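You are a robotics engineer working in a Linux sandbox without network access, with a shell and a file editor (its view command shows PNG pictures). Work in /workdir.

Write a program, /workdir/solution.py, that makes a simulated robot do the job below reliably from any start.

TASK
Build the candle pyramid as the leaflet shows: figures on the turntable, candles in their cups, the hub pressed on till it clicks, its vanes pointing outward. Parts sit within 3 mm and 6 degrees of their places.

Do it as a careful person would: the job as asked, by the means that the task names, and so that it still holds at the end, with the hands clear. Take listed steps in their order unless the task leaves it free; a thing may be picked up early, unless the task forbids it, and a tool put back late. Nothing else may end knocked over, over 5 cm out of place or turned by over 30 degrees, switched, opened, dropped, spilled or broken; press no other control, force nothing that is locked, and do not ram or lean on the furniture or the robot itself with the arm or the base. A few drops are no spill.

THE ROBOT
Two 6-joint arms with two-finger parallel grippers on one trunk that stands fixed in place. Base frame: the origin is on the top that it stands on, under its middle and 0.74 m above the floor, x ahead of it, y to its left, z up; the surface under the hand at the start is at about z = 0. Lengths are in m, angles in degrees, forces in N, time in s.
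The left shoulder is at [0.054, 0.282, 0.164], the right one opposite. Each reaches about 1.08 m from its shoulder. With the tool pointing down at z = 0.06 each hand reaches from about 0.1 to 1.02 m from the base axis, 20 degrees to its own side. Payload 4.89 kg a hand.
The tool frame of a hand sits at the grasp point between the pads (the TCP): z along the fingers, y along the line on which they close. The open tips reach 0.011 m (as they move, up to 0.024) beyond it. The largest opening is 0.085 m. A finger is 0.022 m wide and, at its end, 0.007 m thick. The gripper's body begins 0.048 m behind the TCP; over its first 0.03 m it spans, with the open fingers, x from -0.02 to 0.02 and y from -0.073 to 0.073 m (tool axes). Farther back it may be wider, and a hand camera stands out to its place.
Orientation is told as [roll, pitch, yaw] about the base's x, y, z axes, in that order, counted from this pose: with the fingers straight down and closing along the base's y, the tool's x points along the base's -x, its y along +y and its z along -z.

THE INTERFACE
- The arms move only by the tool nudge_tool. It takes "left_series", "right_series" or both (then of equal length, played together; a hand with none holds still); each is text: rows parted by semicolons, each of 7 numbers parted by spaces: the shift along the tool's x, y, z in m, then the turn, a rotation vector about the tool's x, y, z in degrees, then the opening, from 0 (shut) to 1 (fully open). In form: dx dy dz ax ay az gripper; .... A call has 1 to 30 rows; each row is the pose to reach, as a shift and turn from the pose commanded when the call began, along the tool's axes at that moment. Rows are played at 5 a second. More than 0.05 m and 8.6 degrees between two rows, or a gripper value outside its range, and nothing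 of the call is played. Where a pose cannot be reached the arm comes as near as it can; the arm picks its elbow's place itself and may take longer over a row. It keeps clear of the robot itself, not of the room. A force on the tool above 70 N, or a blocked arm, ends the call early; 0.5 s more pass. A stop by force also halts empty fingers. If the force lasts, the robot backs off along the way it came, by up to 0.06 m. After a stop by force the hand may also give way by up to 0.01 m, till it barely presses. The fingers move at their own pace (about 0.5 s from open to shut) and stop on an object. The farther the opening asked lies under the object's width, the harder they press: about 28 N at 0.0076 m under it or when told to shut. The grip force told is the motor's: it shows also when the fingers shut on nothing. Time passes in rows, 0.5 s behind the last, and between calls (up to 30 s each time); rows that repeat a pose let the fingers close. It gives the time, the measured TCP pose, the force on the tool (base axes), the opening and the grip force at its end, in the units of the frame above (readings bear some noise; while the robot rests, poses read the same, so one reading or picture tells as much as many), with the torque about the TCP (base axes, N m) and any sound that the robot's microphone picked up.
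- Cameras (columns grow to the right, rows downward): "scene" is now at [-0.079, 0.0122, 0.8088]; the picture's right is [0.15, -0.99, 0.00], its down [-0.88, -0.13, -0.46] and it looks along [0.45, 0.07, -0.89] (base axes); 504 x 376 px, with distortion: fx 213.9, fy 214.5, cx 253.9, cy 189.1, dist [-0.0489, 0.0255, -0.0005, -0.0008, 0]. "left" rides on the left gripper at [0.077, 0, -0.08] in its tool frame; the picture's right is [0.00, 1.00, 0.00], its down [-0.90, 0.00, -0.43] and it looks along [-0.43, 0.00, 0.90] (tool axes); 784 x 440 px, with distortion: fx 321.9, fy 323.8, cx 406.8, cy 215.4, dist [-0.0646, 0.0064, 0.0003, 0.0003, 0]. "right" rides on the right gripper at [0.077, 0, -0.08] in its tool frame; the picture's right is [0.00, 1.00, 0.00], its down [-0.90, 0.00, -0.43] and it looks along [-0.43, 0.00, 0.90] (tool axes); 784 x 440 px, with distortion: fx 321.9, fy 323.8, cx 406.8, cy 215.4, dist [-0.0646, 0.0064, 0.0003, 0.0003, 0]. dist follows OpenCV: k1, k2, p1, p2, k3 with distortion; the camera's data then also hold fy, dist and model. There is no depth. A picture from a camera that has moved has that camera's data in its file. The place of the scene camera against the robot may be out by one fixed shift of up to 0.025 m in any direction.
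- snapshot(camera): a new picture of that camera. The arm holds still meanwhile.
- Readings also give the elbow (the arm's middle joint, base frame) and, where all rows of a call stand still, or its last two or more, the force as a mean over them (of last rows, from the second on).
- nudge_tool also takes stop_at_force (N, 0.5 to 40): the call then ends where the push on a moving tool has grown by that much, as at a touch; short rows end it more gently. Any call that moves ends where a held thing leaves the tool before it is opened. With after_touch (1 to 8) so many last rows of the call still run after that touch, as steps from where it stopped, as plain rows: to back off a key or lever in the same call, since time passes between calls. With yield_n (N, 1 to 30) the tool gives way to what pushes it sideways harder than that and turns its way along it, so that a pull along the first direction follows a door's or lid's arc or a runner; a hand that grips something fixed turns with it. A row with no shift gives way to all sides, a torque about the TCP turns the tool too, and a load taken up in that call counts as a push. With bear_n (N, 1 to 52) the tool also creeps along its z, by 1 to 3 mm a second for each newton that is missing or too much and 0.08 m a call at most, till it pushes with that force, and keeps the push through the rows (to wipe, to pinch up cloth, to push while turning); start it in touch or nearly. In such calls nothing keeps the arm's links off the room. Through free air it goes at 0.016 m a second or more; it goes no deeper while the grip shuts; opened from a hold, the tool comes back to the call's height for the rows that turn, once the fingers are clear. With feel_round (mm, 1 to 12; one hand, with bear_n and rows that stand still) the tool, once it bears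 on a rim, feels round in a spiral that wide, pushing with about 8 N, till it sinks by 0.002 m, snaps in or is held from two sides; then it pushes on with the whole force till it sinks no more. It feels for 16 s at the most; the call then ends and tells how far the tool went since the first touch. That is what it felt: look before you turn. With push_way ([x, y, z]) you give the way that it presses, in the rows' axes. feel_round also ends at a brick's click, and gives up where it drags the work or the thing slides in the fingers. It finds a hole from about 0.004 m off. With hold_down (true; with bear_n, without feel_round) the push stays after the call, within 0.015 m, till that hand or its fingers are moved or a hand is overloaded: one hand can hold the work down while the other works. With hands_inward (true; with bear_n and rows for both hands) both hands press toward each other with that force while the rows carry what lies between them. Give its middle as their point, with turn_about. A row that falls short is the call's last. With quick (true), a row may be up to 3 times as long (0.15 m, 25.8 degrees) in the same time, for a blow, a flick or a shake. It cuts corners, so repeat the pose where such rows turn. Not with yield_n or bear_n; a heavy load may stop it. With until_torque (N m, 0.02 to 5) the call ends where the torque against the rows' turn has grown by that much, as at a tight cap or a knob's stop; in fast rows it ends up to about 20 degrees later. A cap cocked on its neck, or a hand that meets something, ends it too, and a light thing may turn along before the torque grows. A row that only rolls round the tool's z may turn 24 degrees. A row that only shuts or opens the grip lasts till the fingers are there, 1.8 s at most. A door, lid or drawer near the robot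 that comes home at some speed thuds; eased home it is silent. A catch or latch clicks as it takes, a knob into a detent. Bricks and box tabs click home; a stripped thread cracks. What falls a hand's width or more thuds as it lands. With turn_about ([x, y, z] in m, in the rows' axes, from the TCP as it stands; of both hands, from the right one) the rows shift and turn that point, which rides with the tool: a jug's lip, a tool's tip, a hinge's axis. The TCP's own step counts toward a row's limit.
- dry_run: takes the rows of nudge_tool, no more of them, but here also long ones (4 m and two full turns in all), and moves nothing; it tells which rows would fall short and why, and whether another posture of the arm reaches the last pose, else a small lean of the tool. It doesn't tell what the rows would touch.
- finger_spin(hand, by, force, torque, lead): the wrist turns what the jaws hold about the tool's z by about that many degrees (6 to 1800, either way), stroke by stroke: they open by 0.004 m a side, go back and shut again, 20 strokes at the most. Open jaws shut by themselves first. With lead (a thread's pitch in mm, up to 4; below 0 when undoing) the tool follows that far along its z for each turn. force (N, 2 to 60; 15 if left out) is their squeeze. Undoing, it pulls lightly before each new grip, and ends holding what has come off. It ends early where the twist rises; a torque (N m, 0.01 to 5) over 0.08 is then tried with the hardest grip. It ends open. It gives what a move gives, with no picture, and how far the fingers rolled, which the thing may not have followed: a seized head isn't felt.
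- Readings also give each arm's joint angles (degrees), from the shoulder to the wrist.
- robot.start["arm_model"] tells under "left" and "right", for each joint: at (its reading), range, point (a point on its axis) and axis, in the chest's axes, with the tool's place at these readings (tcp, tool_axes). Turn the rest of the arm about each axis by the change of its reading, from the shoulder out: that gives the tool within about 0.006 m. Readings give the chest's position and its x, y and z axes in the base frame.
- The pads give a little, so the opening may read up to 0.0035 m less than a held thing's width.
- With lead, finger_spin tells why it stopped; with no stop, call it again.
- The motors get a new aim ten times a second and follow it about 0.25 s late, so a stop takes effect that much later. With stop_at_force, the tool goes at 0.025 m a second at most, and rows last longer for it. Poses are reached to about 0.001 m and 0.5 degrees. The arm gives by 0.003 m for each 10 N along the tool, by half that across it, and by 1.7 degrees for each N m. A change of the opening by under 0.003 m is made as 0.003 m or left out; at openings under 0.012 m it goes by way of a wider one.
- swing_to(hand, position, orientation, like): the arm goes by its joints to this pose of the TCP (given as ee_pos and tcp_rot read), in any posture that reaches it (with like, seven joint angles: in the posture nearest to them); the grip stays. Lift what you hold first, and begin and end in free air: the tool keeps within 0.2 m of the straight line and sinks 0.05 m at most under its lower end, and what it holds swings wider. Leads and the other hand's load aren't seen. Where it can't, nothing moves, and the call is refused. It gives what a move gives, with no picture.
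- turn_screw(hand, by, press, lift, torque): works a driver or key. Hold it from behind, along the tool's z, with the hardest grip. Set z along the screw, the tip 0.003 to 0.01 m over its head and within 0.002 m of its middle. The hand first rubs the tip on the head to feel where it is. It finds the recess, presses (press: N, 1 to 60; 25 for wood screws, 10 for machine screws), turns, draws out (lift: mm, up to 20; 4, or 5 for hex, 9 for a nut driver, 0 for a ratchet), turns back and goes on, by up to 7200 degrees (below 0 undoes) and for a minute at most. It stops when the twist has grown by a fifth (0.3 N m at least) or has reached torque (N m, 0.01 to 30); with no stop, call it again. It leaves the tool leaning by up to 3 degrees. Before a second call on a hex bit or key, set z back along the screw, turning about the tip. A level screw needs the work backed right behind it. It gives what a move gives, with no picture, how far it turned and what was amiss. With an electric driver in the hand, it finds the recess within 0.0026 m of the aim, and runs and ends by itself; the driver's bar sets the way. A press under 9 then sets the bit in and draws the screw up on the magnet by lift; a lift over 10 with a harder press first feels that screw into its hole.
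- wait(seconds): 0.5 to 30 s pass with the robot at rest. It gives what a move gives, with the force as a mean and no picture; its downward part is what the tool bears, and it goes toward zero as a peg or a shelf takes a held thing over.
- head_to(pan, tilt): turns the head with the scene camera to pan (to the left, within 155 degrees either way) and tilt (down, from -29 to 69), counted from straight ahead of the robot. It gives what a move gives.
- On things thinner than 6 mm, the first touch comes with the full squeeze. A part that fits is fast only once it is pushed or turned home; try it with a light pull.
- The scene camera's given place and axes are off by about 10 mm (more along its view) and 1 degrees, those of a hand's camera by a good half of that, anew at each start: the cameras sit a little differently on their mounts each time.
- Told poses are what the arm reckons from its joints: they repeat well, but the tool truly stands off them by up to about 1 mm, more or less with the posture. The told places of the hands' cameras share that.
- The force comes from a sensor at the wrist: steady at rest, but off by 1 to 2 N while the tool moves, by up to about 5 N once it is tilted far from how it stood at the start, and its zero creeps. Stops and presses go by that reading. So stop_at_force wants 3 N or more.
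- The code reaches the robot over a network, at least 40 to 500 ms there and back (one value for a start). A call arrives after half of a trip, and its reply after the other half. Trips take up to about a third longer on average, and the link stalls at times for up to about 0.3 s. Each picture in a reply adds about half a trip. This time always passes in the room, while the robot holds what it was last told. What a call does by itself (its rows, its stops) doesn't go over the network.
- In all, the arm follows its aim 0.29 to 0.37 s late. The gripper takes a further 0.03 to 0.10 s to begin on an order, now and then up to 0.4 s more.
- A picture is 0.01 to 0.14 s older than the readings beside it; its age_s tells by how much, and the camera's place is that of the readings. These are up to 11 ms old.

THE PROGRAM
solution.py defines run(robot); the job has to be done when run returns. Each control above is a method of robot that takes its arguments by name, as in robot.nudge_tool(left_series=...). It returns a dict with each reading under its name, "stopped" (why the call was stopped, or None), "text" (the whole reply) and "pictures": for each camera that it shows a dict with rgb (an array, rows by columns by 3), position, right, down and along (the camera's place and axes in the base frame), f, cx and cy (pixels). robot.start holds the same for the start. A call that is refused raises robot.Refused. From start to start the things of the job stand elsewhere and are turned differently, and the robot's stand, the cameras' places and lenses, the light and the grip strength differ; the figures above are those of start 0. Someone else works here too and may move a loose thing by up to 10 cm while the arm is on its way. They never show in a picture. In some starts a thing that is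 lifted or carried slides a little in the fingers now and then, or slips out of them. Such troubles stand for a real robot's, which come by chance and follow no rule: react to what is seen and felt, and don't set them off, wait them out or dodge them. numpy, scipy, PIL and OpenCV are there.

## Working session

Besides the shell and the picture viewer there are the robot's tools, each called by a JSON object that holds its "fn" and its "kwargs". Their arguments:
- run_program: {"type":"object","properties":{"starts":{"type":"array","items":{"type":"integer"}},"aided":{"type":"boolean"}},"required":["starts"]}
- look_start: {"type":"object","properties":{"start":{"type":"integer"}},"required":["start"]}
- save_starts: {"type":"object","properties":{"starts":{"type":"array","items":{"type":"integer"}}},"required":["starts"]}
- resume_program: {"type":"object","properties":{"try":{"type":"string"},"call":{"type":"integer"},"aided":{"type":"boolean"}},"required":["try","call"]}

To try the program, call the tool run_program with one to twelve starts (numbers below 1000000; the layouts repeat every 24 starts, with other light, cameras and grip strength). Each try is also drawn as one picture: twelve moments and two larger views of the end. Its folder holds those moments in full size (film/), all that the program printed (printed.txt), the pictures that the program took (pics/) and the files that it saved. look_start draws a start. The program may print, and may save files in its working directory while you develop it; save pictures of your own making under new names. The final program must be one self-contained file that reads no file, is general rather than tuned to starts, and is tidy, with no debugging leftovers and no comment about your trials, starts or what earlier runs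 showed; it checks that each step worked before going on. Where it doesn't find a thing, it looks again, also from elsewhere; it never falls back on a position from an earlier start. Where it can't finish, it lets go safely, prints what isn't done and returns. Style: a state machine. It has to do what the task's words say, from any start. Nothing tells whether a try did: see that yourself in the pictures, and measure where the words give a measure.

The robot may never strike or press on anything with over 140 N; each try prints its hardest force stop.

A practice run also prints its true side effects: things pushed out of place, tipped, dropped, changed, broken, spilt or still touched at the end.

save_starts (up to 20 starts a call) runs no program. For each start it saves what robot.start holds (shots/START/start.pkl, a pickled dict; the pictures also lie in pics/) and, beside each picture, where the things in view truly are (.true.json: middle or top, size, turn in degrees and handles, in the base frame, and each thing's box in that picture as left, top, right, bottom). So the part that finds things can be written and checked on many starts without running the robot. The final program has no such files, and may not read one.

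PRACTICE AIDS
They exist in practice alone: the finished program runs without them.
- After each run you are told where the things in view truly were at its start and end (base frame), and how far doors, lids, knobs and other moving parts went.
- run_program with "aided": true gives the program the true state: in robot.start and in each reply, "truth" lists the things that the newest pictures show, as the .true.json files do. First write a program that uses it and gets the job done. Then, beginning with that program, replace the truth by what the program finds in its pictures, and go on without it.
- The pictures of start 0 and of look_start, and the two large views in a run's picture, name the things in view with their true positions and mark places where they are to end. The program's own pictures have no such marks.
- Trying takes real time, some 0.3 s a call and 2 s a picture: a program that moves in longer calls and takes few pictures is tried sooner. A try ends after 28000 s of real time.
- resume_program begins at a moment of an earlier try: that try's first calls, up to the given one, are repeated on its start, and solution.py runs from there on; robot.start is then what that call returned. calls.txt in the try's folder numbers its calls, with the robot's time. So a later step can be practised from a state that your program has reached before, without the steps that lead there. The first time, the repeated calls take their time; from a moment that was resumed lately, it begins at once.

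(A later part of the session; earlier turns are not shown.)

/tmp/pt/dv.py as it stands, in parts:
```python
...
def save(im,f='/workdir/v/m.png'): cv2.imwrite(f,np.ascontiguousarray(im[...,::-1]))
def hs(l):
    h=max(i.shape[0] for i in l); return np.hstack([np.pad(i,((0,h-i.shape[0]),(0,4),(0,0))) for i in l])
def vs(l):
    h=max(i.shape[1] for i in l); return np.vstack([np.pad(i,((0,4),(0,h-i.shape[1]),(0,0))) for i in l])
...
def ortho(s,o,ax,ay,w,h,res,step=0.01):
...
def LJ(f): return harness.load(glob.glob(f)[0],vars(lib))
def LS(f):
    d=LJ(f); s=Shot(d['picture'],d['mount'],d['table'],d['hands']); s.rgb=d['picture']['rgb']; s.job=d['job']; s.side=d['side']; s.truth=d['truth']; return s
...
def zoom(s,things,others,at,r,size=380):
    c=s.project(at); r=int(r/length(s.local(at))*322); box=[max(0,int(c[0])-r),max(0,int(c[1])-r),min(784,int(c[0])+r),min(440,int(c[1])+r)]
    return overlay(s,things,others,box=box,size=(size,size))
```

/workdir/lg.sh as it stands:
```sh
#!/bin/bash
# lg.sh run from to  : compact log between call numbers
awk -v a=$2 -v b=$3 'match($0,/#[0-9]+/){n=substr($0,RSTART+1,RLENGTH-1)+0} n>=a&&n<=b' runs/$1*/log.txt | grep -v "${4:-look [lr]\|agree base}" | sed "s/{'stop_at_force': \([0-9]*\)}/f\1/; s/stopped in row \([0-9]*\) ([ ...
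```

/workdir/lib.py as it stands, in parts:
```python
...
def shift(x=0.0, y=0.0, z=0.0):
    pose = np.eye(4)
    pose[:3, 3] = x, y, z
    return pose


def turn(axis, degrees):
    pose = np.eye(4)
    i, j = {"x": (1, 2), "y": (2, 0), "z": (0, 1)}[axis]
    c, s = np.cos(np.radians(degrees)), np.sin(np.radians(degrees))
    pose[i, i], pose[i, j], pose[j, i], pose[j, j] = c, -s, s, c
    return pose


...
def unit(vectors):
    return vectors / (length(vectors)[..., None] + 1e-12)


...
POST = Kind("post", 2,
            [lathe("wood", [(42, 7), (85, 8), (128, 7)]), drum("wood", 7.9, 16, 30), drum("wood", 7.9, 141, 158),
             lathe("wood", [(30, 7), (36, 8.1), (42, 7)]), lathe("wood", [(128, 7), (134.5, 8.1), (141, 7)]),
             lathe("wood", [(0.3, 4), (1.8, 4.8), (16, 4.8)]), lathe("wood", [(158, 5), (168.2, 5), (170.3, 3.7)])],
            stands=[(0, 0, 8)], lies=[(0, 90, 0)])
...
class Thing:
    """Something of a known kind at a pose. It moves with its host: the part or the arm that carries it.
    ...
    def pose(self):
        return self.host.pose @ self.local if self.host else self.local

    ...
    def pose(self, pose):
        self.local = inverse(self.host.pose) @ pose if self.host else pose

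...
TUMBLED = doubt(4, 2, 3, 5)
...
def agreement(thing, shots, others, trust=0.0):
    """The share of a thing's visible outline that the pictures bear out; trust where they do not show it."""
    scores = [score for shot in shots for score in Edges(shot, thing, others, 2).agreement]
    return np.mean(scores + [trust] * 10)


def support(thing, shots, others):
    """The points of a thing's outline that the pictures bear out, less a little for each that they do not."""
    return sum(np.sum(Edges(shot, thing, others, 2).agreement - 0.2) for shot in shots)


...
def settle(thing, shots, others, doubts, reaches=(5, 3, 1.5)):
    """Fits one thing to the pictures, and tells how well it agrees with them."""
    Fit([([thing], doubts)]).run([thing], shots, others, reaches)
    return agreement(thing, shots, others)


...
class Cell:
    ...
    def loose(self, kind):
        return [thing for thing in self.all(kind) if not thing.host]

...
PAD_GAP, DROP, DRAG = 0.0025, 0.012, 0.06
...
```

{"fn": "run_program", "kwargs": {"starts": [113,114,115,116,117,118,119,120], "aided": true}}

```text
start 113: the program ran to its end; ended at 1098 s after 521 calls; force stops 0; side effects: none; picture: runs/033_start113/film.png
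truly, at the start (base frame, m): pyramid base middle [0.379, -0.029, 0.017], turned -89.0 degrees; turntable middle [0.103, 0.188, 0.093], turned -130.0 degrees; turned fir middle [0.323, 0.283, 0.028], turned 163.0 degrees; snowman middle [0.345, 0.34, 0.023], turned 35.0 degrees; turned post middle [0.434, 0.338, 0.093], turned -85.0 degrees; turned post middle [0.439, 0.292, 0.093], turned -85.0 degrees; small candle middle [0.443, 0.247, 0.044], turned -85.0 degrees; small candle middle [0.447, 0.201, 0.044], turned -85.0 degrees; small candle middle [0.451, 0.155, 0.044], turned -85.0 degrees; small candle middle [0.455, 0.109, 0.044], turned -85.0 degrees; crossbar middle [0.435, -0.494, 0.006], turned 88.0 degrees; fan vane middle [0.135, -0.146, 0.018], turned 29.0 degrees; fan vane middle [0.166, -0.2, 0.018], turned 29.0 degrees; fan vane middle [0.196, -0.254, 0.018], turned 29.0 degrees; fan vane middle [0.449, -0.208, 0.018], turned 32.0 degrees; fan vane middle [0.483, -0.261, 0.018], turned 32.0 degrees
truly, at the end (base frame, m): pyramid base middle [0.379, -0.029, 0.017], turned -89.0 degrees; turntable middle [0.103, 0.188, 0.093], turned -130.0 degrees; turned fir middle [0.323, 0.283, 0.028], turned 163.0 degrees; snowman middle [0.345, 0.34, 0.023], turned 35.0 degrees; turned post middle [0.434, 0.338, 0.093], turned -85.0 degrees; turned post middle [0.439, 0.292, 0.093], turned -85.0 degrees; small candle middle [0.443, 0.247, 0.044], turned -85.0 degrees; small candle middle [0.447, 0.201, 0.044], turned -85.0 degrees; small candle middle [0.451, 0.154, 0.044], turned -85.0 degrees; small candle middle [0.455, 0.109, 0.044], turned -85.0 degrees; crossbar middle [0.435, -0.494, 0.006], turned 88.0 degrees; fan vane middle [0.135, -0.145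, 0.017], turned 25.0 degrees; fan vane middle [0.451, 0.135, 0.033], turned -6.0 degrees; fan vane middle [0.449, -0.208, 0.018], turned 32.0 degrees; fan vane middle [0.483, -0.261, 0.018], turned 32.0 degrees; fan vane middle [0.516, -0.313, 0.018], turned 33.0 degrees
recovered vane 0
The vane has slipped out.
recovered vane 1
The vane has slipped out.
recovered vane 0
The vane has slipped out.
recovered vane 0
The vane has slipped out.
recovered vane 1
The vane has slipped out.
GRIP: the vane is not where it was
GRIP: the vane is not where it was
done 0 calls 521 real 1055 cpu 172

start 114: the program ran to its end; ended at 1271 s after 532 calls; force stops 0; side effects: none; picture: runs/033_start114/film.png
truly, at the start (base frame, m): pyramid base middle [0.253, -0.05, 0.017], turned 93.0 degrees; turntable middle [0.264, 0.235, 0.1], turned -21.0 degrees; turned fir middle [0.159, 0.269, 0.028], turned -158.0 degrees; snowman middle [0.195, 0.375, 0.023], turned -57.0 degrees; turned post middle [0.464, 0.338, 0.093], turned -102.0 degrees; turned post middle [0.455, 0.293, 0.093], turned -102.0 degrees; small candle middle [0.446, 0.248, 0.044], turned -102.0 degrees; small candle middle [0.436, 0.203, 0.044], turned -102.0 degrees; small candle middle [0.427, 0.158, 0.044], turned -102.0 degrees; small candle middle [0.418, 0.113, 0.044], turned -102.0 degrees; crossbar middle [0.347, -0.479, 0.006], turned -115.0 degrees; fan vane middle [0.286, -0.201, 0.018], turned 0.0 degrees; fan vane middle [0.286, -0.263, 0.018], turned 0.0 degrees; fan vane middle [0.287, -0.325, 0.018], turned 1.0 degrees; fan vane middle [0.542, -0.186, 0.018], turned 0.0 degrees; fan vane middle [0.543, -0.248, 0.018], turned 0.0 degrees
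truly, at the end (base frame, m): pyramid base middle [0.253, -0.05, 0.017], turned 93.0 degrees; turntable middle [0.338, 0.335, 0.093], turned -22.0 degrees; turned fir middle [0.159, 0.269, 0.028], turned -158.0 degrees; snowman middle [0.195, 0.375, 0.023], turned -57.0 degrees; turned post middle [0.464, 0.338, 0.093], turned -102.0 degrees; turned post middle [0.455, 0.293, 0.093], turned -102.0 degrees; small candle middle [0.446, 0.248, 0.044], turned -102.0 degrees; small candle middle [0.436, 0.203, 0.044], turned -102.0 degrees; small candle middle [0.427, 0.158, 0.044], turned -102.0 degrees; small candle middle [0.418, 0.113, 0.044], turned -102.0 degrees; crossbar middle [0.347, -0.479, 0.006], turned -115.0 degrees; fan vane middle [0.562, -0.425, 0.009], turned 8.0 degrees; fan vane middle [0.286, -0.262, 0.018], turned 0.0 degrees; fan vane middle [0.287, -0.324, 0.018], turned 0.0 degrees; fan vane middle [0.542, -0.186, 0.018], turned 0.0 degrees; fan vane middle [0.543, -0.248, 0.018], turned 0.0 degrees
recovered vane 0
The vane has slipped out.
recovered vane 1
The vane has slipped out.
recovered vane 1
The vane has slipped out.
recovered vane 0
The vane has slipped out.
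done 0 calls 532 real 1306 cpu 243

start 115: the program ran to its end; ended at 902 s after 435 calls; force stops 0; side effects: cp vane1 is still touched; picture: runs/033_start115/film.png
truly, at the start (base frame, m): pyramid base middle [0.226, -0.012, 0.017], turned 2.0 degrees; turntable middle [0.197, 0.288, 0.1], turned 167.0 degrees; turned fir middle [0.176, 0.4, 0.028], turned 179.0 degrees; snowman middle [0.415, 0.419, 0.023], turned 55.0 degrees; turned post middle [0.439, 0.319, 0.093], turned -102.0 degrees; turned post middle [0.429, 0.274, 0.093], turned -102.0 degrees; small candle middle [0.42, 0.229, 0.044], turned -102.0 degrees; small candle middle [0.411, 0.184, 0.044], turned -102.0 degrees; small candle middle [0.401, 0.139, 0.044], turned -102.0 degrees; small candle middle [0.392, 0.094, 0.044], turned -102.0 degrees; crossbar middle [0.487, -0.372, 0.006], turned 174.0 degrees; fan vane middle [0.301, -0.202, 0.018], turned -4.0 degrees; fan vane middle [0.297, -0.264, 0.018], turned -4.0 degrees; fan vane middle [0.293, -0.326, 0.018], turned -4.0 degrees; fan vane middle [0.481, -0.143, 0.018], turned -9.0 degrees; fan vane middle [0.472, -0.205, 0.018], turned -9.0 degrees
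truly, at the end (base frame, m): pyramid base middle [0.226, -0.012, 0.017], turned 2.0 degrees; turntable middle [0.197, 0.288, 0.1], turned 167.0 degrees; snowman middle [0.415, 0.419, 0.023], turned 55.0 degrees; turned post middle [0.439, 0.319, 0.093], turned -102.0 degrees; turned post middle [0.429, 0.274, 0.093], turned -102.0 degrees; small candle middle [0.42, 0.229, 0.044], turned -102.0 degrees; small candle middle [0.401, 0.139, 0.044], turned -102.0 degrees; small candle middle [0.392, 0.094, 0.044], turned -102.0 degrees; crossbar middle [0.487, -0.372, 0.006], turned 174.0 degrees; fan vane middle [0.338, -0.002, 0.037], turned -83.0 degrees; fan vane middle [0.297, -0.264, 0.018], turned -4.0 degrees; fan vane middle [0.293, -0.326, 0.018], turned -4.0 degrees; fan vane middle [0.481, -0.143, 0.018], turned -9.0 degrees; fan vane middle [0.472, -0.205, 0.018], turned -9.0 degrees; fan vane middle [0.463, -0.266, 0.018], turned -8.0 degrees; fan hub middle [0.126, -0.162, 0.012], turned -153.0 degrees
recovered vane 0
The vane has slipped out.
recovered vane 1
The vane has slipped out.
recovered vane 1
The vane has slipped out.
recovered vane 1
The vane has slipped out.
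recovered vane 1
done 0 calls 435 real 825 cpu 124

start 116: the program ran to its end; ended at 1391 s after 530 calls; force stops 0; side effects: none; picture: runs/033_start116/film.png
truly, at the start (base frame, m): pyramid base middle [0.204, -0.082, 0.017], turned -91.0 degrees; turntable middle [0.085, 0.175, 0.1], turned -18.0 degrees; snowman middle [0.179, 0.108, 0.023], turned 88.0 degrees; turned post middle [0.463, 0.267, 0.093], turned -101.0 degrees; turned post middle [0.454, 0.222, 0.093], turned -101.0 degrees; small candle middle [0.446, 0.177, 0.044], turned -101.0 degrees; small candle middle [0.437, 0.132, 0.044], turned -101.0 degrees; small candle middle [0.428, 0.086, 0.044], turned -101.0 degrees; small candle middle [0.42, 0.041, 0.044], turned -101.0 degrees; crossbar middle [0.315, -0.546, 0.006], turned -3.0 degrees; fan vane middle [0.252, -0.235, 0.018], turned -12.0 degrees; fan vane middle [0.239, -0.296, 0.018], turned -12.0 degrees; fan vane middle [0.227, -0.357, 0.018], turned -12.0 degrees; fan vane middle [0.438, -0.235, 0.018], turned 12.0 degrees; fan vane middle [0.451, -0.296, 0.018], turned 12.0 degrees; fan vane middle [0.464, -0.357, 0.018], turned 12.0 degrees
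truly, at the end (base frame, m): pyramid base middle [0.204, -0.082, 0.017], turned -91.0 degrees; turntable middle [0.085, 0.175, 0.1], turned -18.0 degrees; turned fir middle [0.209, 0.419, 0.028], turned 38.0 degrees; snowman middle [0.179, 0.108, 0.023], turned 88.0 degrees; turned post middle [0.463, 0.267, 0.093], turned -101.0 degrees; turned post middle [0.454, 0.222, 0.093], turned -101.0 degrees; small candle middle [0.446, 0.177, 0.044], turned -101.0 degrees; small candle middle [0.437, 0.132, 0.044], turned -101.0 degrees; small candle middle [0.428, 0.086, 0.044], turned -101.0 degrees; small candle middle [0.42, 0.041, 0.044], turned -101.0 degrees; crossbar middle [0.315, -0.546, 0.006], turned -3.0 degrees; fan vane middle [0.252, -0.235, 0.018], turned -12.0 degrees; fan vane middle [0.381, -0.094, 0.009], turned 43.0 degrees; fan vane middle [0.227, -0.357, 0.018], turned -12.0 degrees; fan vane middle [0.438, -0.235, 0.018], turned 12.0 degrees; fan vane middle [0.451, -0.296, 0.018], turned 12.0 degrees
recovered vane 0
The vane has slipped out.
recovered vane 0
The vane has slipped out.
GRIP: the fingers shut to 14.7 mm
done 0 calls 530 real 1455 cpu 338

start 117: the program ran to its end; ended at 1011 s after 437 calls; force stops 0; side effects: cp tree is still touched; picture: runs/033_start117/film.png
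truly, at the start (base frame, m): pyramid base middle [0.266, -0.006, 0.017], turned -104.0 degrees; turntable middle [0.045, 0.162, 0.1], turned -162.0 degrees; turned fir middle [0.244, 0.315, 0.028], turned -180.0 degrees; snowman middle [0.115, 0.047, 0.023], turned -3.0 degrees; turned post middle [0.362, 0.402, 0.093], turned -81.0 degrees; turned post middle [0.369, 0.356, 0.093], turned -81.0 degrees; small candle middle [0.376, 0.311, 0.044], turned -81.0 degrees; small candle middle [0.383, 0.265, 0.044], turned -81.0 degrees; small candle middle [0.39, 0.22, 0.044], turned -81.0 degrees; small candle middle [0.397, 0.174, 0.044], turned -81.0 degrees; crossbar middle [0.481, -0.426, 0.006], turned 19.0 degrees; fan vane middle [0.204, -0.174, 0.018], turned -1.0 degrees; fan vane middle [0.203, -0.236, 0.018], turned -1.0 degrees; fan vane middle [0.202, -0.298, 0.018], turned -1.0 degrees; fan vane middle [0.456, -0.175, 0.018], turned -10.0 degrees; fan vane middle [0.446, -0.236, 0.018], turned -10.0 degrees
truly, at the end (base frame, m): pyramid base middle [0.266, -0.006, 0.017], turned -104.0 degrees; turntable middle [0.045, 0.162, 0.1], turned -162.0 degrees; turned fir middle [0.271, -0.124, 0.044], turned 82.0 degrees; snowman middle [0.115, 0.047, 0.023], turned -3.0 degrees; turned post middle [0.362, 0.402, 0.093], turned -81.0 degrees; turned post middle [0.369, 0.356, 0.093], turned -81.0 degrees; small candle middle [0.376, 0.311, 0.044], turned -81.0 degrees; small candle middle [0.383, 0.265, 0.044], turned -81.0 degrees; small candle middle [0.39, 0.22, 0.044], turned -81.0 degrees; small candle middle [0.397, 0.174, 0.044], turned -81.0 degrees; crossbar middle [0.481, -0.426, 0.006], turned 19.0 degrees; fan vane middle [0.204, -0.174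, 0.018], turned -1.0 degrees; fan vane middle [0.203, -0.236, 0.018], turned -1.0 degrees; fan vane middle [0.202, -0.298, 0.018], turned -1.0 degrees; fan vane middle [0.456, -0.175, 0.018], turned -10.0 degrees; fan vane middle [0.446, -0.236, 0.018], turned -10.0 degrees
recovered fir 0
The fir has slipped out.
recovered fir 1
The fir has slipped out.
recovered fir 0
The fir has slipped out.
recovered fir 1
The fir has slipped out.
GRIP: the fingers shut to 0.0 mm
recovered fir 2
done 0 calls 437 real 1129 cpu 241

start 118: the program ran to its end; ended at 1077 s after 425 calls; force stops 0; side effects: cp candle4 is still touched; picture: runs/033_start118/film.png
truly, at the start (base frame, m): pyramid base middle [0.379, 0.008, 0.017], turned 179.0 degrees; turntable middle [0.141, 0.054, 0.108], turned -70.0 degrees; turned fir middle [0.258, 0.288, 0.028], turned -68.0 degrees; snowman middle [0.25, 0.378, 0.023], turned -140.0 degrees; turned post middle [0.359, 0.372, 0.093], turned -80.0 degrees; turned post middle [0.366, 0.327, 0.093], turned -80.0 degrees; small candle middle [0.374, 0.282, 0.044], turned -80.0 degrees; small candle middle [0.382, 0.236, 0.044], turned -80.0 degrees; small candle middle [0.389, 0.191, 0.044], turned -80.0 degrees; small candle middle [0.397, 0.146, 0.044], turned -80.0 degrees; crossbar middle [0.538, -0.417, 0.006], turned 101.0 degrees; fan vane middle [0.228, -0.132, 0.018], turned 5.0 degrees; fan vane middle [0.233, -0.194, 0.018], turned 5.0 degrees; fan vane middle [0.239, -0.256, 0.018], turned 5.0 degrees; fan vane middle [0.442, -0.205, 0.018], turned -18.0 degrees; fan vane middle [0.422, -0.264, 0.018], turned -18.0 degrees
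truly, at the end (base frame, m): pyramid base middle [0.379, 0.008, 0.017], turned 179.0 degrees; turntable middle [0.141, 0.054, 0.108], turned -70.0 degrees; turned fir middle [0.258, 0.288, 0.028], turned -68.0 degrees; snowman middle [0.25, 0.378, 0.023], turned -140.0 degrees; turned post middle [0.359, 0.372, 0.093], turned -80.0 degrees; turned post middle [0.366, 0.327, 0.093], turned -80.0 degrees; small candle middle [0.374, 0.282, 0.044], turned -80.0 degrees; small candle middle [0.382, 0.236, 0.044], turned -80.0 degrees; small candle middle [0.389, 0.191, 0.044], turned -80.0 degrees; small candle middle [0.255, 0.097, 0.037], turned 107.0 degrees; crossbar middle [0.538, -0.417, 0.006], turned 101.0 degrees; fan vane middle [0.228, -0.132, 0.018], turned 5.0 degrees; fan vane middle [0.233, -0.194, 0.018], turned 5.0 degrees; fan vane middle [0.239, -0.256, 0.018], turned 5.0 degrees; fan vane middle [0.442, -0.205, 0.018], turned -18.0 degrees; fan vane middle [0.422, -0.264, 0.018], turned -18.0 degrees
recovered candle 0
The candle has slipped out.
solution.py:1677: UserWarning: Gimbal lock detected. Setting third angle to zero since it is not possible to uniquely determine all angles.
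  self.state = getattr(self, self.state.name.lower())()
recovered candle 2
The candle has slipped out.
recovered candle 2
The candle has slipped out.
recovered candle 1
done 0 calls 425 real 1393 cpu 425

start 119: the program ran to its end; ended at 1090 s after 436 calls; force stops 0; side effects: cp snowman is still touched; picture: runs/033_start119/film.png
truly, at the start (base frame, m): pyramid base middle [0.275, 0.085, 0.017], turned -88.0 degrees; turntable middle [0.033, 0.151, 0.1], turned 162.0 degrees; turned fir middle [0.199, 0.358, 0.028], turned 157.0 degrees; snowman middle [0.253, 0.454, 0.023], turned 52.0 degrees; turned post middle [0.334, 0.455, 0.093], turned -83.0 degrees; turned post middle [0.34, 0.41, 0.093], turned -83.0 degrees; small candle middle [0.346, 0.364, 0.044], turned -83.0 degrees; small candle middle [0.351, 0.318, 0.044], turned -83.0 degrees; small candle middle [0.357, 0.273, 0.044], turned -83.0 degrees; small candle middle [0.363, 0.227, 0.044], turned -83.0 degrees; crossbar middle [0.356, -0.339, 0.006], turned -158.0 degrees; fan vane middle [0.244, -0.057, 0.018], turned 1.0 degrees; fan vane middle [0.245, -0.119, 0.018], turned 1.0 degrees; fan vane middle [0.246, -0.181, 0.018], turned 1.0 degrees; fan vane middle [0.396, -0.109, 0.018], turned 36.0 degrees; fan vane middle [0.433, -0.159, 0.018], turned 36.0 degrees
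truly, at the end (base frame, m): pyramid base middle [0.275, 0.085, 0.017], turned -88.0 degrees; turntable middle [0.033, 0.151, 0.1], turned 162.0 degrees; turned fir middle [0.199, 0.358, 0.028], turned 157.0 degrees; snowman middle [0.58, -0.43, 0.053], turned 161.0 degrees; turned post middle [0.334, 0.455, 0.093], turned -83.0 degrees; turned post middle [0.34, 0.41, 0.093], turned -83.0 degrees; small candle middle [0.346, 0.364, 0.044], turned -83.0 degrees; small candle middle [0.351, 0.318, 0.044], turned -83.0 degrees; small candle middle [0.357, 0.273, 0.044], turned -83.0 degrees; small candle middle [0.363, 0.227, 0.044], turned -83.0 degrees; crossbar middle [0.356, -0.339, 0.006], turned -158.0 degrees; fan vane middle [0.244, -0.057, 0.018], turned 1.0 degrees; fan vane middle [0.245, -0.119, 0.018], turned 1.0 degrees; fan vane middle [0.246, -0.181, 0.018], turned 1.0 degrees; fan vane middle [0.396, -0.109, 0.018], turned 36.0 degrees; fan vane middle [0.433, -0.159, 0.018], turned 36.0 degrees
recovered snowman 0
The snowman has slipped out.
recovered snowman 2
The snowman has slipped out.
recovered snowman 3
done 0 calls 436 real 1482 cpu 476

start 120: the program ran to its end; ended at 1188 s after 526 calls; force stops 0; side effects: none; picture: runs/033_start120/film.png
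truly, at the start (base frame, m): pyramid base middle [0.281, 0.045, 0.017], turned 9.0 degrees; turntable middle [0.26, 0.225, 0.108], turned -90.0 degrees; snowman middle [0.237, 0.323, 0.023], turned -175.0 degrees; turned post middle [0.391, 0.431, 0.093], turned -74.0 degrees; turned post middle [0.403, 0.387, 0.093], turned -74.0 degrees; small candle middle [0.415, 0.343, 0.044], turned -74.0 degrees; small candle middle [0.428, 0.298, 0.044], turned -74.0 degrees; small candle middle [0.44, 0.254, 0.044], turned -74.0 degrees; small candle middle [0.452, 0.21, 0.044], turned -74.0 degrees; crossbar middle [0.353, -0.367, 0.006], turned -53.0 degrees; fan vane middle [0.256, -0.165, 0.018], turned -28.0 degrees; fan vane middle [0.228, -0.22, 0.018], turned -28.0 degrees; fan vane middle [0.199, -0.275, 0.018], turned -28.0 degrees; fan vane middle [0.542, -0.095, 0.018], turned -22.0 degrees; fan vane middle [0.519, -0.153, 0.018], turned -22.0 degrees; fan vane middle [0.496, -0.21, 0.018], turned -21.0 degrees
truly, at the end (base frame, m): pyramid base middle [0.281, 0.045, 0.017], turned 9.0 degrees; turntable middle [0.26, 0.225, 0.108], turned -90.0 degrees; snowman middle [0.237, 0.323, 0.023], turned -175.0 degrees; turned post middle [0.507, 0.116, 0.008], turned 1.0 degrees; turned post middle [0.403, 0.387, 0.093], turned -74.0 degrees; small candle middle [0.415, 0.343, 0.044], turned -74.0 degrees; small candle middle [0.428, 0.298, 0.044], turned -74.0 degrees; small candle middle [0.44, 0.254, 0.044], turned -74.0 degrees; small candle middle [0.452, 0.209, 0.044], turned -75.0 degrees; crossbar middle [0.353, -0.367, 0.006], turned -53.0 degrees; fan vane middle [0.256, -0.165, 0.018], turned -28.0 degrees; fan vane middle [0.228, -0.22, 0.018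], turned -28.0 degrees; fan vane middle [0.199, -0.275, 0.018], turned -28.0 degrees; fan vane middle [0.542, -0.095, 0.018], turned -22.0 degrees; fan vane middle [0.519, -0.153, 0.018], turned -22.0 degrees; fan vane middle [0.497, -0.21, 0.018], turned -22.0 degrees
recovered post 0
The post has slipped out.
recovered post 1
The post has slipped out.
recovered post 0
The post has slipped out.
recovered post 1
The post has slipped out.
recovered post 1
The post has slipped out.
done 0 calls 526 real 1229 cpu 228
```

```bash
cd /workdir; cat > ev.sh <<'E'
#!/bin/bash
# ev.sh run [from] : events
awk -v a=${2:-0} 'match($0,/#[0-9]+/){n=substr($0,RSTART+1,RLENGTH-1)+0} n>=a&&/^(FORCED|EXAMINED|GRASP.*array|PRINT|DRAG|RECOVERED)/{print n,$0}' runs/$1*/log.txt | grep -v "slipped out" | sed "s/EXAMINED \([a-z]*\).*-> /EX \1 /; s/array//g; s/ yaw [-0-9.]* tilt [0-9.]*', //; s/[]()[']//g; s/\.\([, ]\)/\1/g; s/  */ /g; s/ #.*real/ real/" | cut -c1-110
E
chmod +x ev.sh; for s in 113 114 115 116 117 118 119 120; do echo "== $s"; ./ev.sh 033_start$s | tr '\n' ';' ; echo; done
```

```text
== 113
73 RECOVERED after 0;77 FORCED DROP 0.336 0.073 0.103;115 EX vane 335.8 70.4 2.0-31, 8, 73.;119 FORCED DRAG;166 EX vane 336.2 70.6 2.0-32, 8, 74.;179 RECOVERED after 1;181 FORCED DROP 0.252 0.094 0.172;219 EX vane 337.2 136.4 2.0 -32, 8, -154.;232 RECOVERED after 0;234 FORCED DROP 0.218 -0.024 0.118;278 EX vane 217.4 -18.0 2.4 -33, 8, -102.;293 RECOVERED after 0;298 FORCED DROP 0.235 -0.12 0.188;342 EX vane 197.7 -189.9 2.5-31, 9, 91.;348 FORCED DRAG;397 EX vane 197.5 -190.1 2.3-33, 8, 88.;412 RECOVERED after 1;416 FORCED DROP 0.4 0.148 0.146;455 EX vane 411.0 160.7 42.7128, -0, -16.;465 GRASP right cost 18.9 w 0.008 pick 410.6 152.0 53.3 yaw -177.5 tilt 125.9 stopover 0.54, -0.44, -100,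 30, ;468 PRINT GRIP: the vane is not where it was;508 EX vane 408.2 156.1 42.8128, -0, -11.;516 GRASP right cost 18.8 w 0.008 pick 408.5 147.3 53.3 yaw -172.3 tilt 125.8 stopover 0.54, -0.44, -100, 30, ;519 PRINT GRIP: the vane is not where it was;
== 114
61 RECOVERED after 0;64 FORCED DROP 0.171 0.101 0.147;101 EX vane 205.6 91.0 0.9-31, 7, 172.;103 FORCED DRAG;153 EX vane 205.8 94.2 0.7-31, 7, 173.;164 RECOVERED after 1;167 FORCED DROP 0.324 0.024 0.177;203 EX vane 334.9 18.1 2.3-32, 8, 15.;205 FORCED DRAG;247 EX vane 347.0 -5.4 1.5-32, 8, 27.;258 RECOVERED after 1;260 FORCED DROP 0.156 0.023 0.198;295 EX vane 168.3 42.4 1.9-32, 8, 144.;308 RECOVERED after 0;310 FORCED DROP 0.337 0.047 0.132;350 EX vane 402.4 79.8 19.1131, -0, -64.;355 GRASP right cost 16.3 w 0.008 pick 400.5 53.2 28.8 yaw -64.6 tilt 165.3 stopover 0.53, -0.42, 131, -0, 0.;388 EX vane 533.1 -418.4 18.9131, -0, -1.;393 GRASP right cost 11.8 w 0.008 pick 536.6 -431.8 27.3 yaw 179.0 tilt 134.4 stopover 0.54, -0.44, -100, 30, ;424 EX vane 517.1 -414.1 18.9131, -0, 13.;429 GRASP right cost 13.2 w 0.008 pick 523.7 -426.2 27.3 yaw -166.9 tilt 134.4 stopover 0.54, -0.44, -100, 30,;460 EX vane 511.5 -433.8 18.7130, -0, 35.;465 GRASP right cost 12.2 w 0.008 pick 522.1 -442.8 27.3 yaw -145.5 tilt 134.4 stopover 0.54, -0.44, -100, 30,;496 EX vane 511.9 -412.5 18.8131, -0, 28.;501 GRASP right cost 14.3 w 0.008 pick 521.4 -422.7 27.3 yaw -152.4 tilt 134.5 stopover 0.54, -0.44, -100, 30,;532 EX vane 511.6 -421.5 18.8131, -0, 8.;
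== 115
61 RECOVERED after 0;63 FORCED DROP 0.419 0.017 0.201;99 EX vane 345.4 54.1 1.0-32, 8, -65.;101 FORCED DRAG;143 EX vane 345.6 54.0 1.3-32, 8, -65.;154 RECOVERED after 1;156 FORCED DROP 0.362 -0.131 0.197;194 EX vane 369.3 -146.2 4.0-87, -8, 35.;199 GRASP right cost 12.0 w 0.012 pick 375.9 -120.1 28.1 yaw -144.7 tilt 172.6 stopover 0.29, -0.47, -34, 25, ;231 EX vane 273.7 -457.1 2.1-33, 8, 32.;242 RECOVERED after 1;244 FORCED DROP 0.322 0.019 0.146;282 EX vane 375.0 47.2 3.9 -85, -7, -104.;284 FORCED DRAG;327 EX vane 368.4 48.0 2.0 -34, 8, -101.;338 RECOVERED after 1;340 FORCED DROP 0.319 0.043 0.149;378 EX vane 322.3 47.5 1.9-33, 8, -86.;380 FORCED DRAG;424 EX vane 322.4 47.5 2.0-33, 8, -86.;435 RECOVERED after 1;
== 116
65 RECOVERED after 0;67 FORCED DROP 0.36 0.019 0.158;105 EX vane 329.7 12.6 2.0-33, 8, -80.;116 RECOVERED after 0;118 FORCED DROP 0.304 -0.068 0.214;158 EX vane 266.9 72.5 17.9130, -1, -60.;163 GRASP right cost 13.9 w 0.008 pick 259.1 58.8 28.9 yaw -60.2 tilt 149.2 stopover 0.38, -0.13, -100, 30, 45;196 EX vane 372.8 -141.2 24.7167, -1, 63.;201 GRASP left cost 10.4 w 0.008 pick 379.7 -135.8 29.0 yaw 63.2 tilt 149.4 stopover 0.36, -0.1 , -100, 30, 0.;232 EX vane 333.8 -103.0 19.1131, -0, 35.;237 GRASP left cost 13.9 w 0.008 pick 347.9 -109.2 29.0 yaw 35.3 tilt 149.4 stopover 0.36, -0.1 , -100, 30, 0.;268 EX vane 323.1 -107.8 24.8168, -1, 12.;273 GRASP left cost 11.1 w 0.008 pick 331.6 -109.4 29.0 yaw 12.2 tilt 149.4 stopover 0.36, -0.1 , -100, 30, 0.;304 EX vane 335.3 -117.0 19.0130, -0, 44.;309 GRASP left cost 14.3 w 0.008 pick 350.0 -121.1 29.1 yaw 43.9 tilt 149.2 stopover 0.36, -0.1 , -100, 30, 0.;340 EX vane 329.9 -103.6 19.2130, -0, 42.;345 GRASP left cost 14.0 w 0.008 pick 344.5 -108.0 29.2 yaw -137.2 tilt 149.3 stopover 0.36, -0.1 , -100, 30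, ;375 EX vane 331.5 -101.9 18.9131, -0, 33.;380 GRASP left cost 13.8 w 0.008 pick 345.3 -108.8 29.0 yaw 33.2 tilt 149.4 stopover 0.36, -0.1 , -100, 30, 0.;411 EX vane 331.7 -99.1 19.1131, -0, 36.;416 GRASP left cost 15.6 w 0.008 pick 338.3 -111.9 28.9 yaw 35.3 tilt 149.5 stopover 0.36, -0.1 , -100, 30, 0.;447 EX vane 334.8 -89.0 18.8131, -0, 20.;452 GRASP left cost 16.4 w 0.008 pick 346.8 -98.9 29.0 yaw 20.0 tilt 149.5 stopover 0.36, -0.1 , -100, 30, 0.;457 PRINT GRIP: the fingers shut to 14.7 mm;494 EX vane 333.2 -91.8 19.2131, -0, 20.;499 GRASP left cost 14.9 w 0.008 pick 345.1 -101.3 29.1 yaw 20.7 tilt 149.5 stopover 0.36, -0.1 , -100, 30, 0.;530 EX vane 336.8 -119.1 19.0130, -0, 43.;
== 117
61 RECOVERED after 0;64 FORCED DROP 0.377 0.156 0.218;100 EX fir 390.2 107.5 17.2169, 78, 86.;102 FORCED DRAG;143 EX fir 392.1 107.8 16.9144, 75, 60.;154 RECOVERED after 1;156 FORCED DROP 0.209 0.094 0.201;192 EX fir 254.6 107.3 17.0-120, 66, -103.;203 RECOVERED after 0;205 FORCED DROP 0.412 -0.013 0.119;243 EX fir 383.8 -40.3 17.2163, 77, 25.;248 GRASP right cost 5.9 w 0.0286 pick 378.6 -50.8 36.8 yaw 47.0 tilt 165.3 stopover 0.58, -0.26, 129, 71, 38.;282 EX fir 572.4 -264.8 16.8173, 78, 89.;294 RECOVERED after 1;296 FORCED DROP 0.193 -0.111 0.163;334 EX fir 251.0 -119.8 17.1174, 77, 165.;336 FORCED DRAG;379 EX fir 252.0 -126.1 17.5179, 77, 176.;389 PRINT GRIP: the fingers shut to 0.0 mm;426 EX fir 249.1 -124.8 17.1143, 74, 141.;437 RECOVERED after 2;
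== 118
61 RECOVERED after 0;64 FORCED DROP 0.289 0.164 0.174;100 EX candle 289.9 162.3 -1.9-0, -0, 3.;102 FORCED DRAG;148 EX candle 283.9 164.7 7.1118, 90, -84.;153 GRASP right cost 4.6 w 0.0136 pick 253.4 177.4 27.1 yaw -22.5 tilt 179.6 stopover 0.28, -0.43, -0, 90, 0.;185 EX candle 282.7 -430.8 7.790, 76, 90.;196 RECOVERED after 2;198 FORCED DROP 0.474 -0.071 0.186;235 EX candle 495.2 -61.9 7.7 93, 87, -175.;237 FORCED DRAG;280 EX candle 483.7 -104.0 7.5 90, 77, -177.;285 GRASP right cost 17.9 w 0.0136 pick 482.2 -88.5 24.7 yaw 97.1 tilt 120.0 stopover 0.32, -0.39, 90, 60, -0.;318 EX candle 321.3 -392.5 7.8-93, 85, 176.;329 RECOVERED after 2;332 FORCED DROP 0.216 0.077 0.193;368 EX candle 263.5 84.3 7.0 91, 80, -73.;370 FORCED DRAG;413 EX candle 291.2 106.8 7.0 91, 70, -73.;425 RECOVERED after 1;
== 119
78 RECOVERED after 0;83 FORCED DROP 0.16 0.102 0.202;119 EX snowman 275.3 197.0 13.6175, 84, 13.;127 DRAG real 319 cpu 61;170 EX snowman 259.8 188.4 13.6-111, 72, 35.;181 GRASP right cost 6.3 w 0.025 pick 251.3 202.8 34.5 yaw -32.4 tilt 158.7 stopover 0.58, -0.45, 101, 44, -17;214 EX snowman 582.1 -453.1 14.5-122, 76, -29.;238 RECOVERED after 2;241 FORCED DROP 0.345 0.197 0.108;277 EX snowman 425.9 213.6 13.3-108, 68, 164.;285 FORCED DRAG;326 EX snowman 425.6 213.6 13.1-104, 63, 168.;334 DRAG real 1173 cpu 335;375 EX snowman 425.6 213.7 13.2-120, 77, 150.;386 GRASP right cost 9.7 w 0.018000000000000002 pick 419.6 172.3 31.8 yaw 102.6 tilt 134.3 stopover 0.58, -0.4;418 EX snowman 579.8 -430.8 1.0-0, -0, -8.;436 RECOVERED after 3;
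== 120
63 RECOVERED after 0;66 FORCED DROP 0.347 -0.066 0.178;106 EX post 471.5 62.4 9.2-92, 83, 134.;108 FORCED DRAG;151 EX post 350.6 -73.1 8.1-89, 83, -44.;162 RECOVERED after 1;164 FORCED DROP 0.437 0.021 0.139;200 EX post 468.7 178.3 9.2-90, 77, 157.;211 RECOVERED after 0;213 FORCED DROP 0.264 -0.096 0.11 ;251 EX post 404.0 -254.7 8.4-101, 90, 29.;253 FORCED DRAG;296 EX post 275.5 -91.3 8.5-105, 90, -154.;307 RECOVERED after 1;309 FORCED DROP 0.431 -0.018 0.188;347 EX post 418.6 -62.8 8.5 90, 73, -13.;349 FORCED DRAG;392 EX post 403.8 -85.3 8.3-90, 84, 166.;403 RECOVERED after 1;405 FORCED DROP 0.395 0.145 0.205;440 EX post 506.2 111.2 9.3-91, 80, -1.;442 FORCED DRAG;483 EX post 508.5 71.6 8.7 90, 88, -180.;485 DRAG real 1106 cpu 200;526 EX post 507.1 201.2 8.4 -86, 87, -175.;
```

```bash
cd /workdir; ./lg.sh 033_start115 101 112; ./lg.sh 033_start117 102 112;  ./lg.sh 033_start116 237 252 "agree base"
```

```text
#101 l 19r  t192.4 [0.4492, 0.3506, 0.58] F [0.2, -0.1, -0.2] w 0.0853   
FORCED DRAG
#102 l 5r  t194.8 [0.4492, 0.3506, 0.5799] F [0.0, -0.2, -0.2] w 0.0   
#104 l 24r  t200.6 [0.3836, -0.0034, 0.1082] F [0.4, -0.2, 0.2] w 0.0   
#105 l 17r f4 t204.7 [0.3836, -0.0036, 0.0383] F [0.2, -0.1, -0.1] w 0.0   
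#106 l 14r f4 t207.3 [0.3837, -0.0036, 0.032] F [0.4, -0.5, 1.4] w 0.0 FSTOP 10 
#107 l 23r f20 t212.6 [0.4259, -0.046, 0.0297] F [-0.4, -0.4, -0.4] w 0.0   
#108 l 13r f20 t215.9 [0.4258, -0.0456, 0.0395] F [0.1, 0.2, -0.2] w 0.0   
RECOVER #108 vane real 225 cpu 41
#109 l 5r  t217.8 [0.4258, -0.0456, 0.0394] F [0.1, 0.1, -0.2] w 0.0082   
#110 l 17r f8 t221.9 [0.4259, -0.0457, 0.11] F [0.3, -0.1, -0.5] w 0.0082   
INSPECT #110 vane real 228 cpu 41
#112 l 23r  t227.5 [0.4508, 0.3514, 0.5793] F [0.4, -0.6, -0.3] w 0.0082   
#102 l 19r  t211.5 [0.4486, 0.3516, 0.5787] F [0.4, 0.0, -0.4] w 0.0852   
FORCED DRAG
#103 l 5r  t214.1 [0.4487, 0.3516, 0.5786] F [0.2, 0.0, -0.2] w 0.0   
#105 l 24r  t220.2 [0.3939, 0.0747, 0.1228] F [0.0, 0.2, 0.2] w 0.0   
#106 l 17r f4 t224.5 [0.3939, 0.0746, 0.0526] F [0.0, 0.0, 0.2] w 0.0   
#107 l 13r f4 t227.4 [0.3945, 0.0744, 0.0459] F [-0.1, -0.3, 0.9] w 0.0 FSTOP 11 
#108 l 23r f20 t232.8 [0.4175, 0.0197, 0.0439] F [-0.3, 0.7, 0.1] w 0.0   
#109 l 13r f20 t236.2 [0.4176, 0.0197, 0.0536] F [-0.4, 0.3, -0.5] w 0.0   
RECOVER #109 fir real 243 cpu 37
#110 l 5r  t238.4 [0.4175, 0.0198, 0.0546] F [-0.4, -0.2, -0.5] w 0.008   
INSPECT #110 fir real 244 cpu 37
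#112 l 27r  t245.2 [0.4489, 0.3513, 0.5798] F [0.3, 0.0, 0.1] w 0.008   
#237 l 23r  t587.6 [0.3188, -0.1283, 0.0894] F [0.0, 0.6, -0.1] w 0.0297   
GRIP #237 vane real 624 cpu 133
GRASP left cost 13.9 w 0.008 pick [347.9 -109.2 29.0] yaw 35.3 tilt 149.4 stopover (array([ 0.36, -0.1 ]), array([-100.,   30.,    0.]))
#238 look l [318.3 -128.4 89.1] yaw 35.5 tilt 149.7 off aim [ 0.1  0.4 -0.2]
agree vane 0.89 [334.5 -103.9 19.1] yaw 35.3 tilt 130.9
#239 l 17r f8 t592.1 [0.3491, -0.1101, 0.0297] F [-0.2, 0.0, 0.0] w 0.0297   
#240 look l [348.5 -110.2 29.6] yaw 35.3 tilt 149.3 off aim [-0.  -0.1  0.5]
agree vane 0.87 [334.7 -103.9 19.3] yaw 35.4 tilt 130.5
#241 l 3r f8 t593.7 [0.349, -0.1101, 0.0297] F [-0.5, 0.3, -0.3] w 0.0297   
#242 l 5r  t595.7 [0.349, -0.11, 0.0297] F [-0.3, 0.2, -0.1] w 0.0081   
#243 l 9r f8 t598.2 [0.3495, -0.1102, 0.0591] F [-0.3, 0.0, 0.2] w 0.0081   
SET_DOWN #243 vane real 633 cpu 133
#245 l 17r  t602.7 [0.3669, -0.107, 0.1013] F [-1.5, 0.3, -0.9] w 0.0081   
#246 l 6r f4 t604.6 [0.3671, -0.1075, 0.0842] F [-1.4, 0.9, -1.6] w 0.0081   
#247 l 26r f4 t610.6 [0.3667, -0.1074, 0.0604] F [-0.9, 0.4, -1.3] w 0.0081   
#248 l 5r  t612.3 [0.3667, -0.1074, 0.0603] F [-0.8, 0.5, -1.4] w 0.0156   
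#249 l 16r f8 t616.3 [0.342, -0.1671, 0.0872] F [-0.4, 0.7, -1.8] w 0.0156   
CHOOSE #249 vane real 645 cpu 133
SEEK #249 vane real 645 cpu 133
#251 l 30r  t623.4 [0.4805, 0.2412, 0.5796] F [-0.8, 0.6, -0.1] w 0.0156   
#252 l 3r  t624.7 [0.4807, 0.2412, 0.5794] F [-0.7, 0.8, -0.1] w 0.0156   
```

```bash
cd /workdir; export OMP_NUM_THREADS=1; ./lg.sh 033_start113 465 468 "agree base"; cat > t.py <<'E'
from dv import *
I=[]
for n in (466,468):
    s=LS(f'runs/033_start113/shot_{n:04d}.pkl'); p=s.job.part; I.append(zoom(s,[p],s.job.cell.things,p.middle,.07))
J=[]
for f in sorted(glob.glob('runs/033_start120/job_*_STUDY.pkl'))[1:]:
    n=int(f.split('_')[-2]); j=LJ(f); c=j.cell; p=c.loose(POST)[0]
    S=[LS(g) for g in sorted(glob.glob('runs/033_start120/shot_*.pkl')) if int(g[-8:-4])<=n and int(g[-8:-4])>n-14][-3:]
    q=Thing(POST,p.pose@shift(z=.171)@turn('x',180)); O=[t for t in c.things if t is not p]
    settle(q,S,O,TUMBLED); tr=[t for x in S for t in x.truth if 'post' in t['name'] and t['tilt']>20][0]
    print(n,f'{agreement(p,S,O):.3f} {agreement(q,S,O):.3f} {support(p,S,O):.0f} {support(q,S,O):.0f}',p.middle,np.degrees(np.arctan2(p.pose[1,2],p.pose[0,2])).round(),tr['centre'],tr['yaw'],tr['tilt'])
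    if not J: J=[zoom(S[0],[t],O,p.middle,.09) for t in (p,q)]
save(hs(I+J))
E
python3 t.py
```

```text
#465 r 13r  t946.0 [0.4103, 0.1529, 0.1234] F [0.5, 1.7, 1.2] w 0.0179   
GRIP #465 vane real 898 cpu 136
GRASP right cost 18.9 w 0.008 pick [410.6 152.0 53.3] yaw -177.5 tilt 125.9 stopover (array([ 0.54, -0.44]), array([-100.,   30.,    0.]))
#466 look r [411.2 152.0 123.6] yaw -177.6 tilt 126.0 off aim [0.7 0.  0.3]
agree vane 0.74 [410.3 160.6 42.8] yaw -15.8 tilt 127.4
#467 r 18r f8 t950.4 [0.4094, 0.1527, 0.0539] F [0.7, 1.0, 1.7] w 0.0179   
#468 look r [410.4 152.0 53.6] yaw -177.0 tilt 126.0 off aim [0.5 0.1 0.2]
agree vane 0.21 [410.5 162.5 42.9] yaw -19.1 tilt 126.8
agree vane 0.38 [410.5 162.5 42.9] yaw -19.1 tilt 126.8
PRINT GRIP: the vane is not where it was
RECOVER #468 vane real 903 cpu 136
106 0.884 0.886 398 396 [0.4116 0.0017 0.0089] -135.0 [0.411, 0.002, 0.008] -45.0 90
151 0.867 0.867 370 370 [ 0.4105 -0.0124  0.0082] 45.0 [0.409, -0.012, 0.008] 135.0 90
200 0.891 0.888 400 398 [0.4356 0.0997 0.0092] -113.0 [0.434, 0.1, 0.008] -23.0 90
251 0.907 0.891 394 389 [ 0.3484 -0.19    0.0084] 131.0 [0.347, -0.189, 0.008] 41.0 90
296 0.893 0.897 384 388 [ 0.3312 -0.1559  0.0084] -49.0 [0.33, -0.155, 0.008] 41.0 90
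347 0.897 0.888 376 371 [ 0.3988 -0.1458  0.0084] -103.0 [0.398, -0.145, 0.008] 167.0 90
392 0.897 0.883 376 367 [ 0.3842 -0.1683  0.0083] -103.0 [0.383, -0.168, 0.008] 167.0 90
440 0.866 0.858 367 365 [0.5063 0.1965 0.0089] 90.0 [0.505, 0.196, 0.008] 0.0 90
483 0.833 0.830 350 349 [0.5079 0.1569 0.0087] 90.0 [0.507, 0.157, 0.008] 1.0 90
526 0.831 0.827 350 346 [0.5081 0.116  0.0087] -89.0 [0.507, 0.116, 0.008] 1.0 90
```

View /workdir/v/m.png

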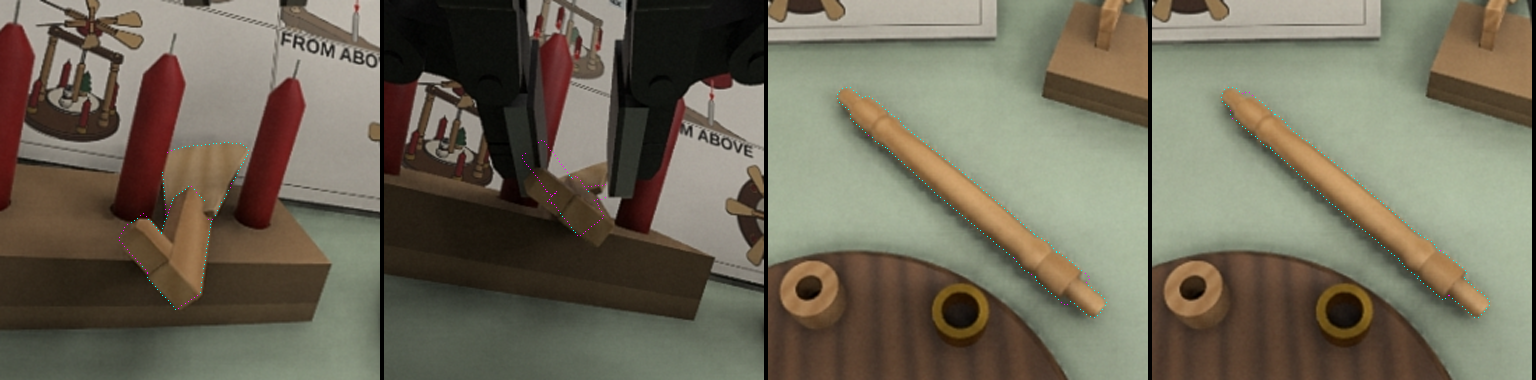

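```bash
cd /workdir; export OMP_NUM_THREADS=1; cat > t.py <<'E'
from dv import *
I=[]
for n in (251,347,392):
    j=LJ(f'runs/033_start120/job_{n:04d}_STUDY.pkl'); c=j.cell; p=c.loose(POST)[0]
    S=[LS(g) for g in sorted(glob.glob('runs/033_start120/shot_*.pkl')) if int(g[-8:-4])<=n and int(g[-8:-4])>n-14][-3:]
    s=min(S,key=lambda s:abs(unit(s.pose[:3,3]-p.middle)@p.pose[:3,2])); ax=p.pose[:3,2]
    I.append(ortho(s,p.middle,ax,unit(np.cross(ax,s.pose[:3,3]-p.middle)),.095,(-.014,.014),.000125))
save(vs(I))
E
python3 t.py
```

```text
(no output)
```

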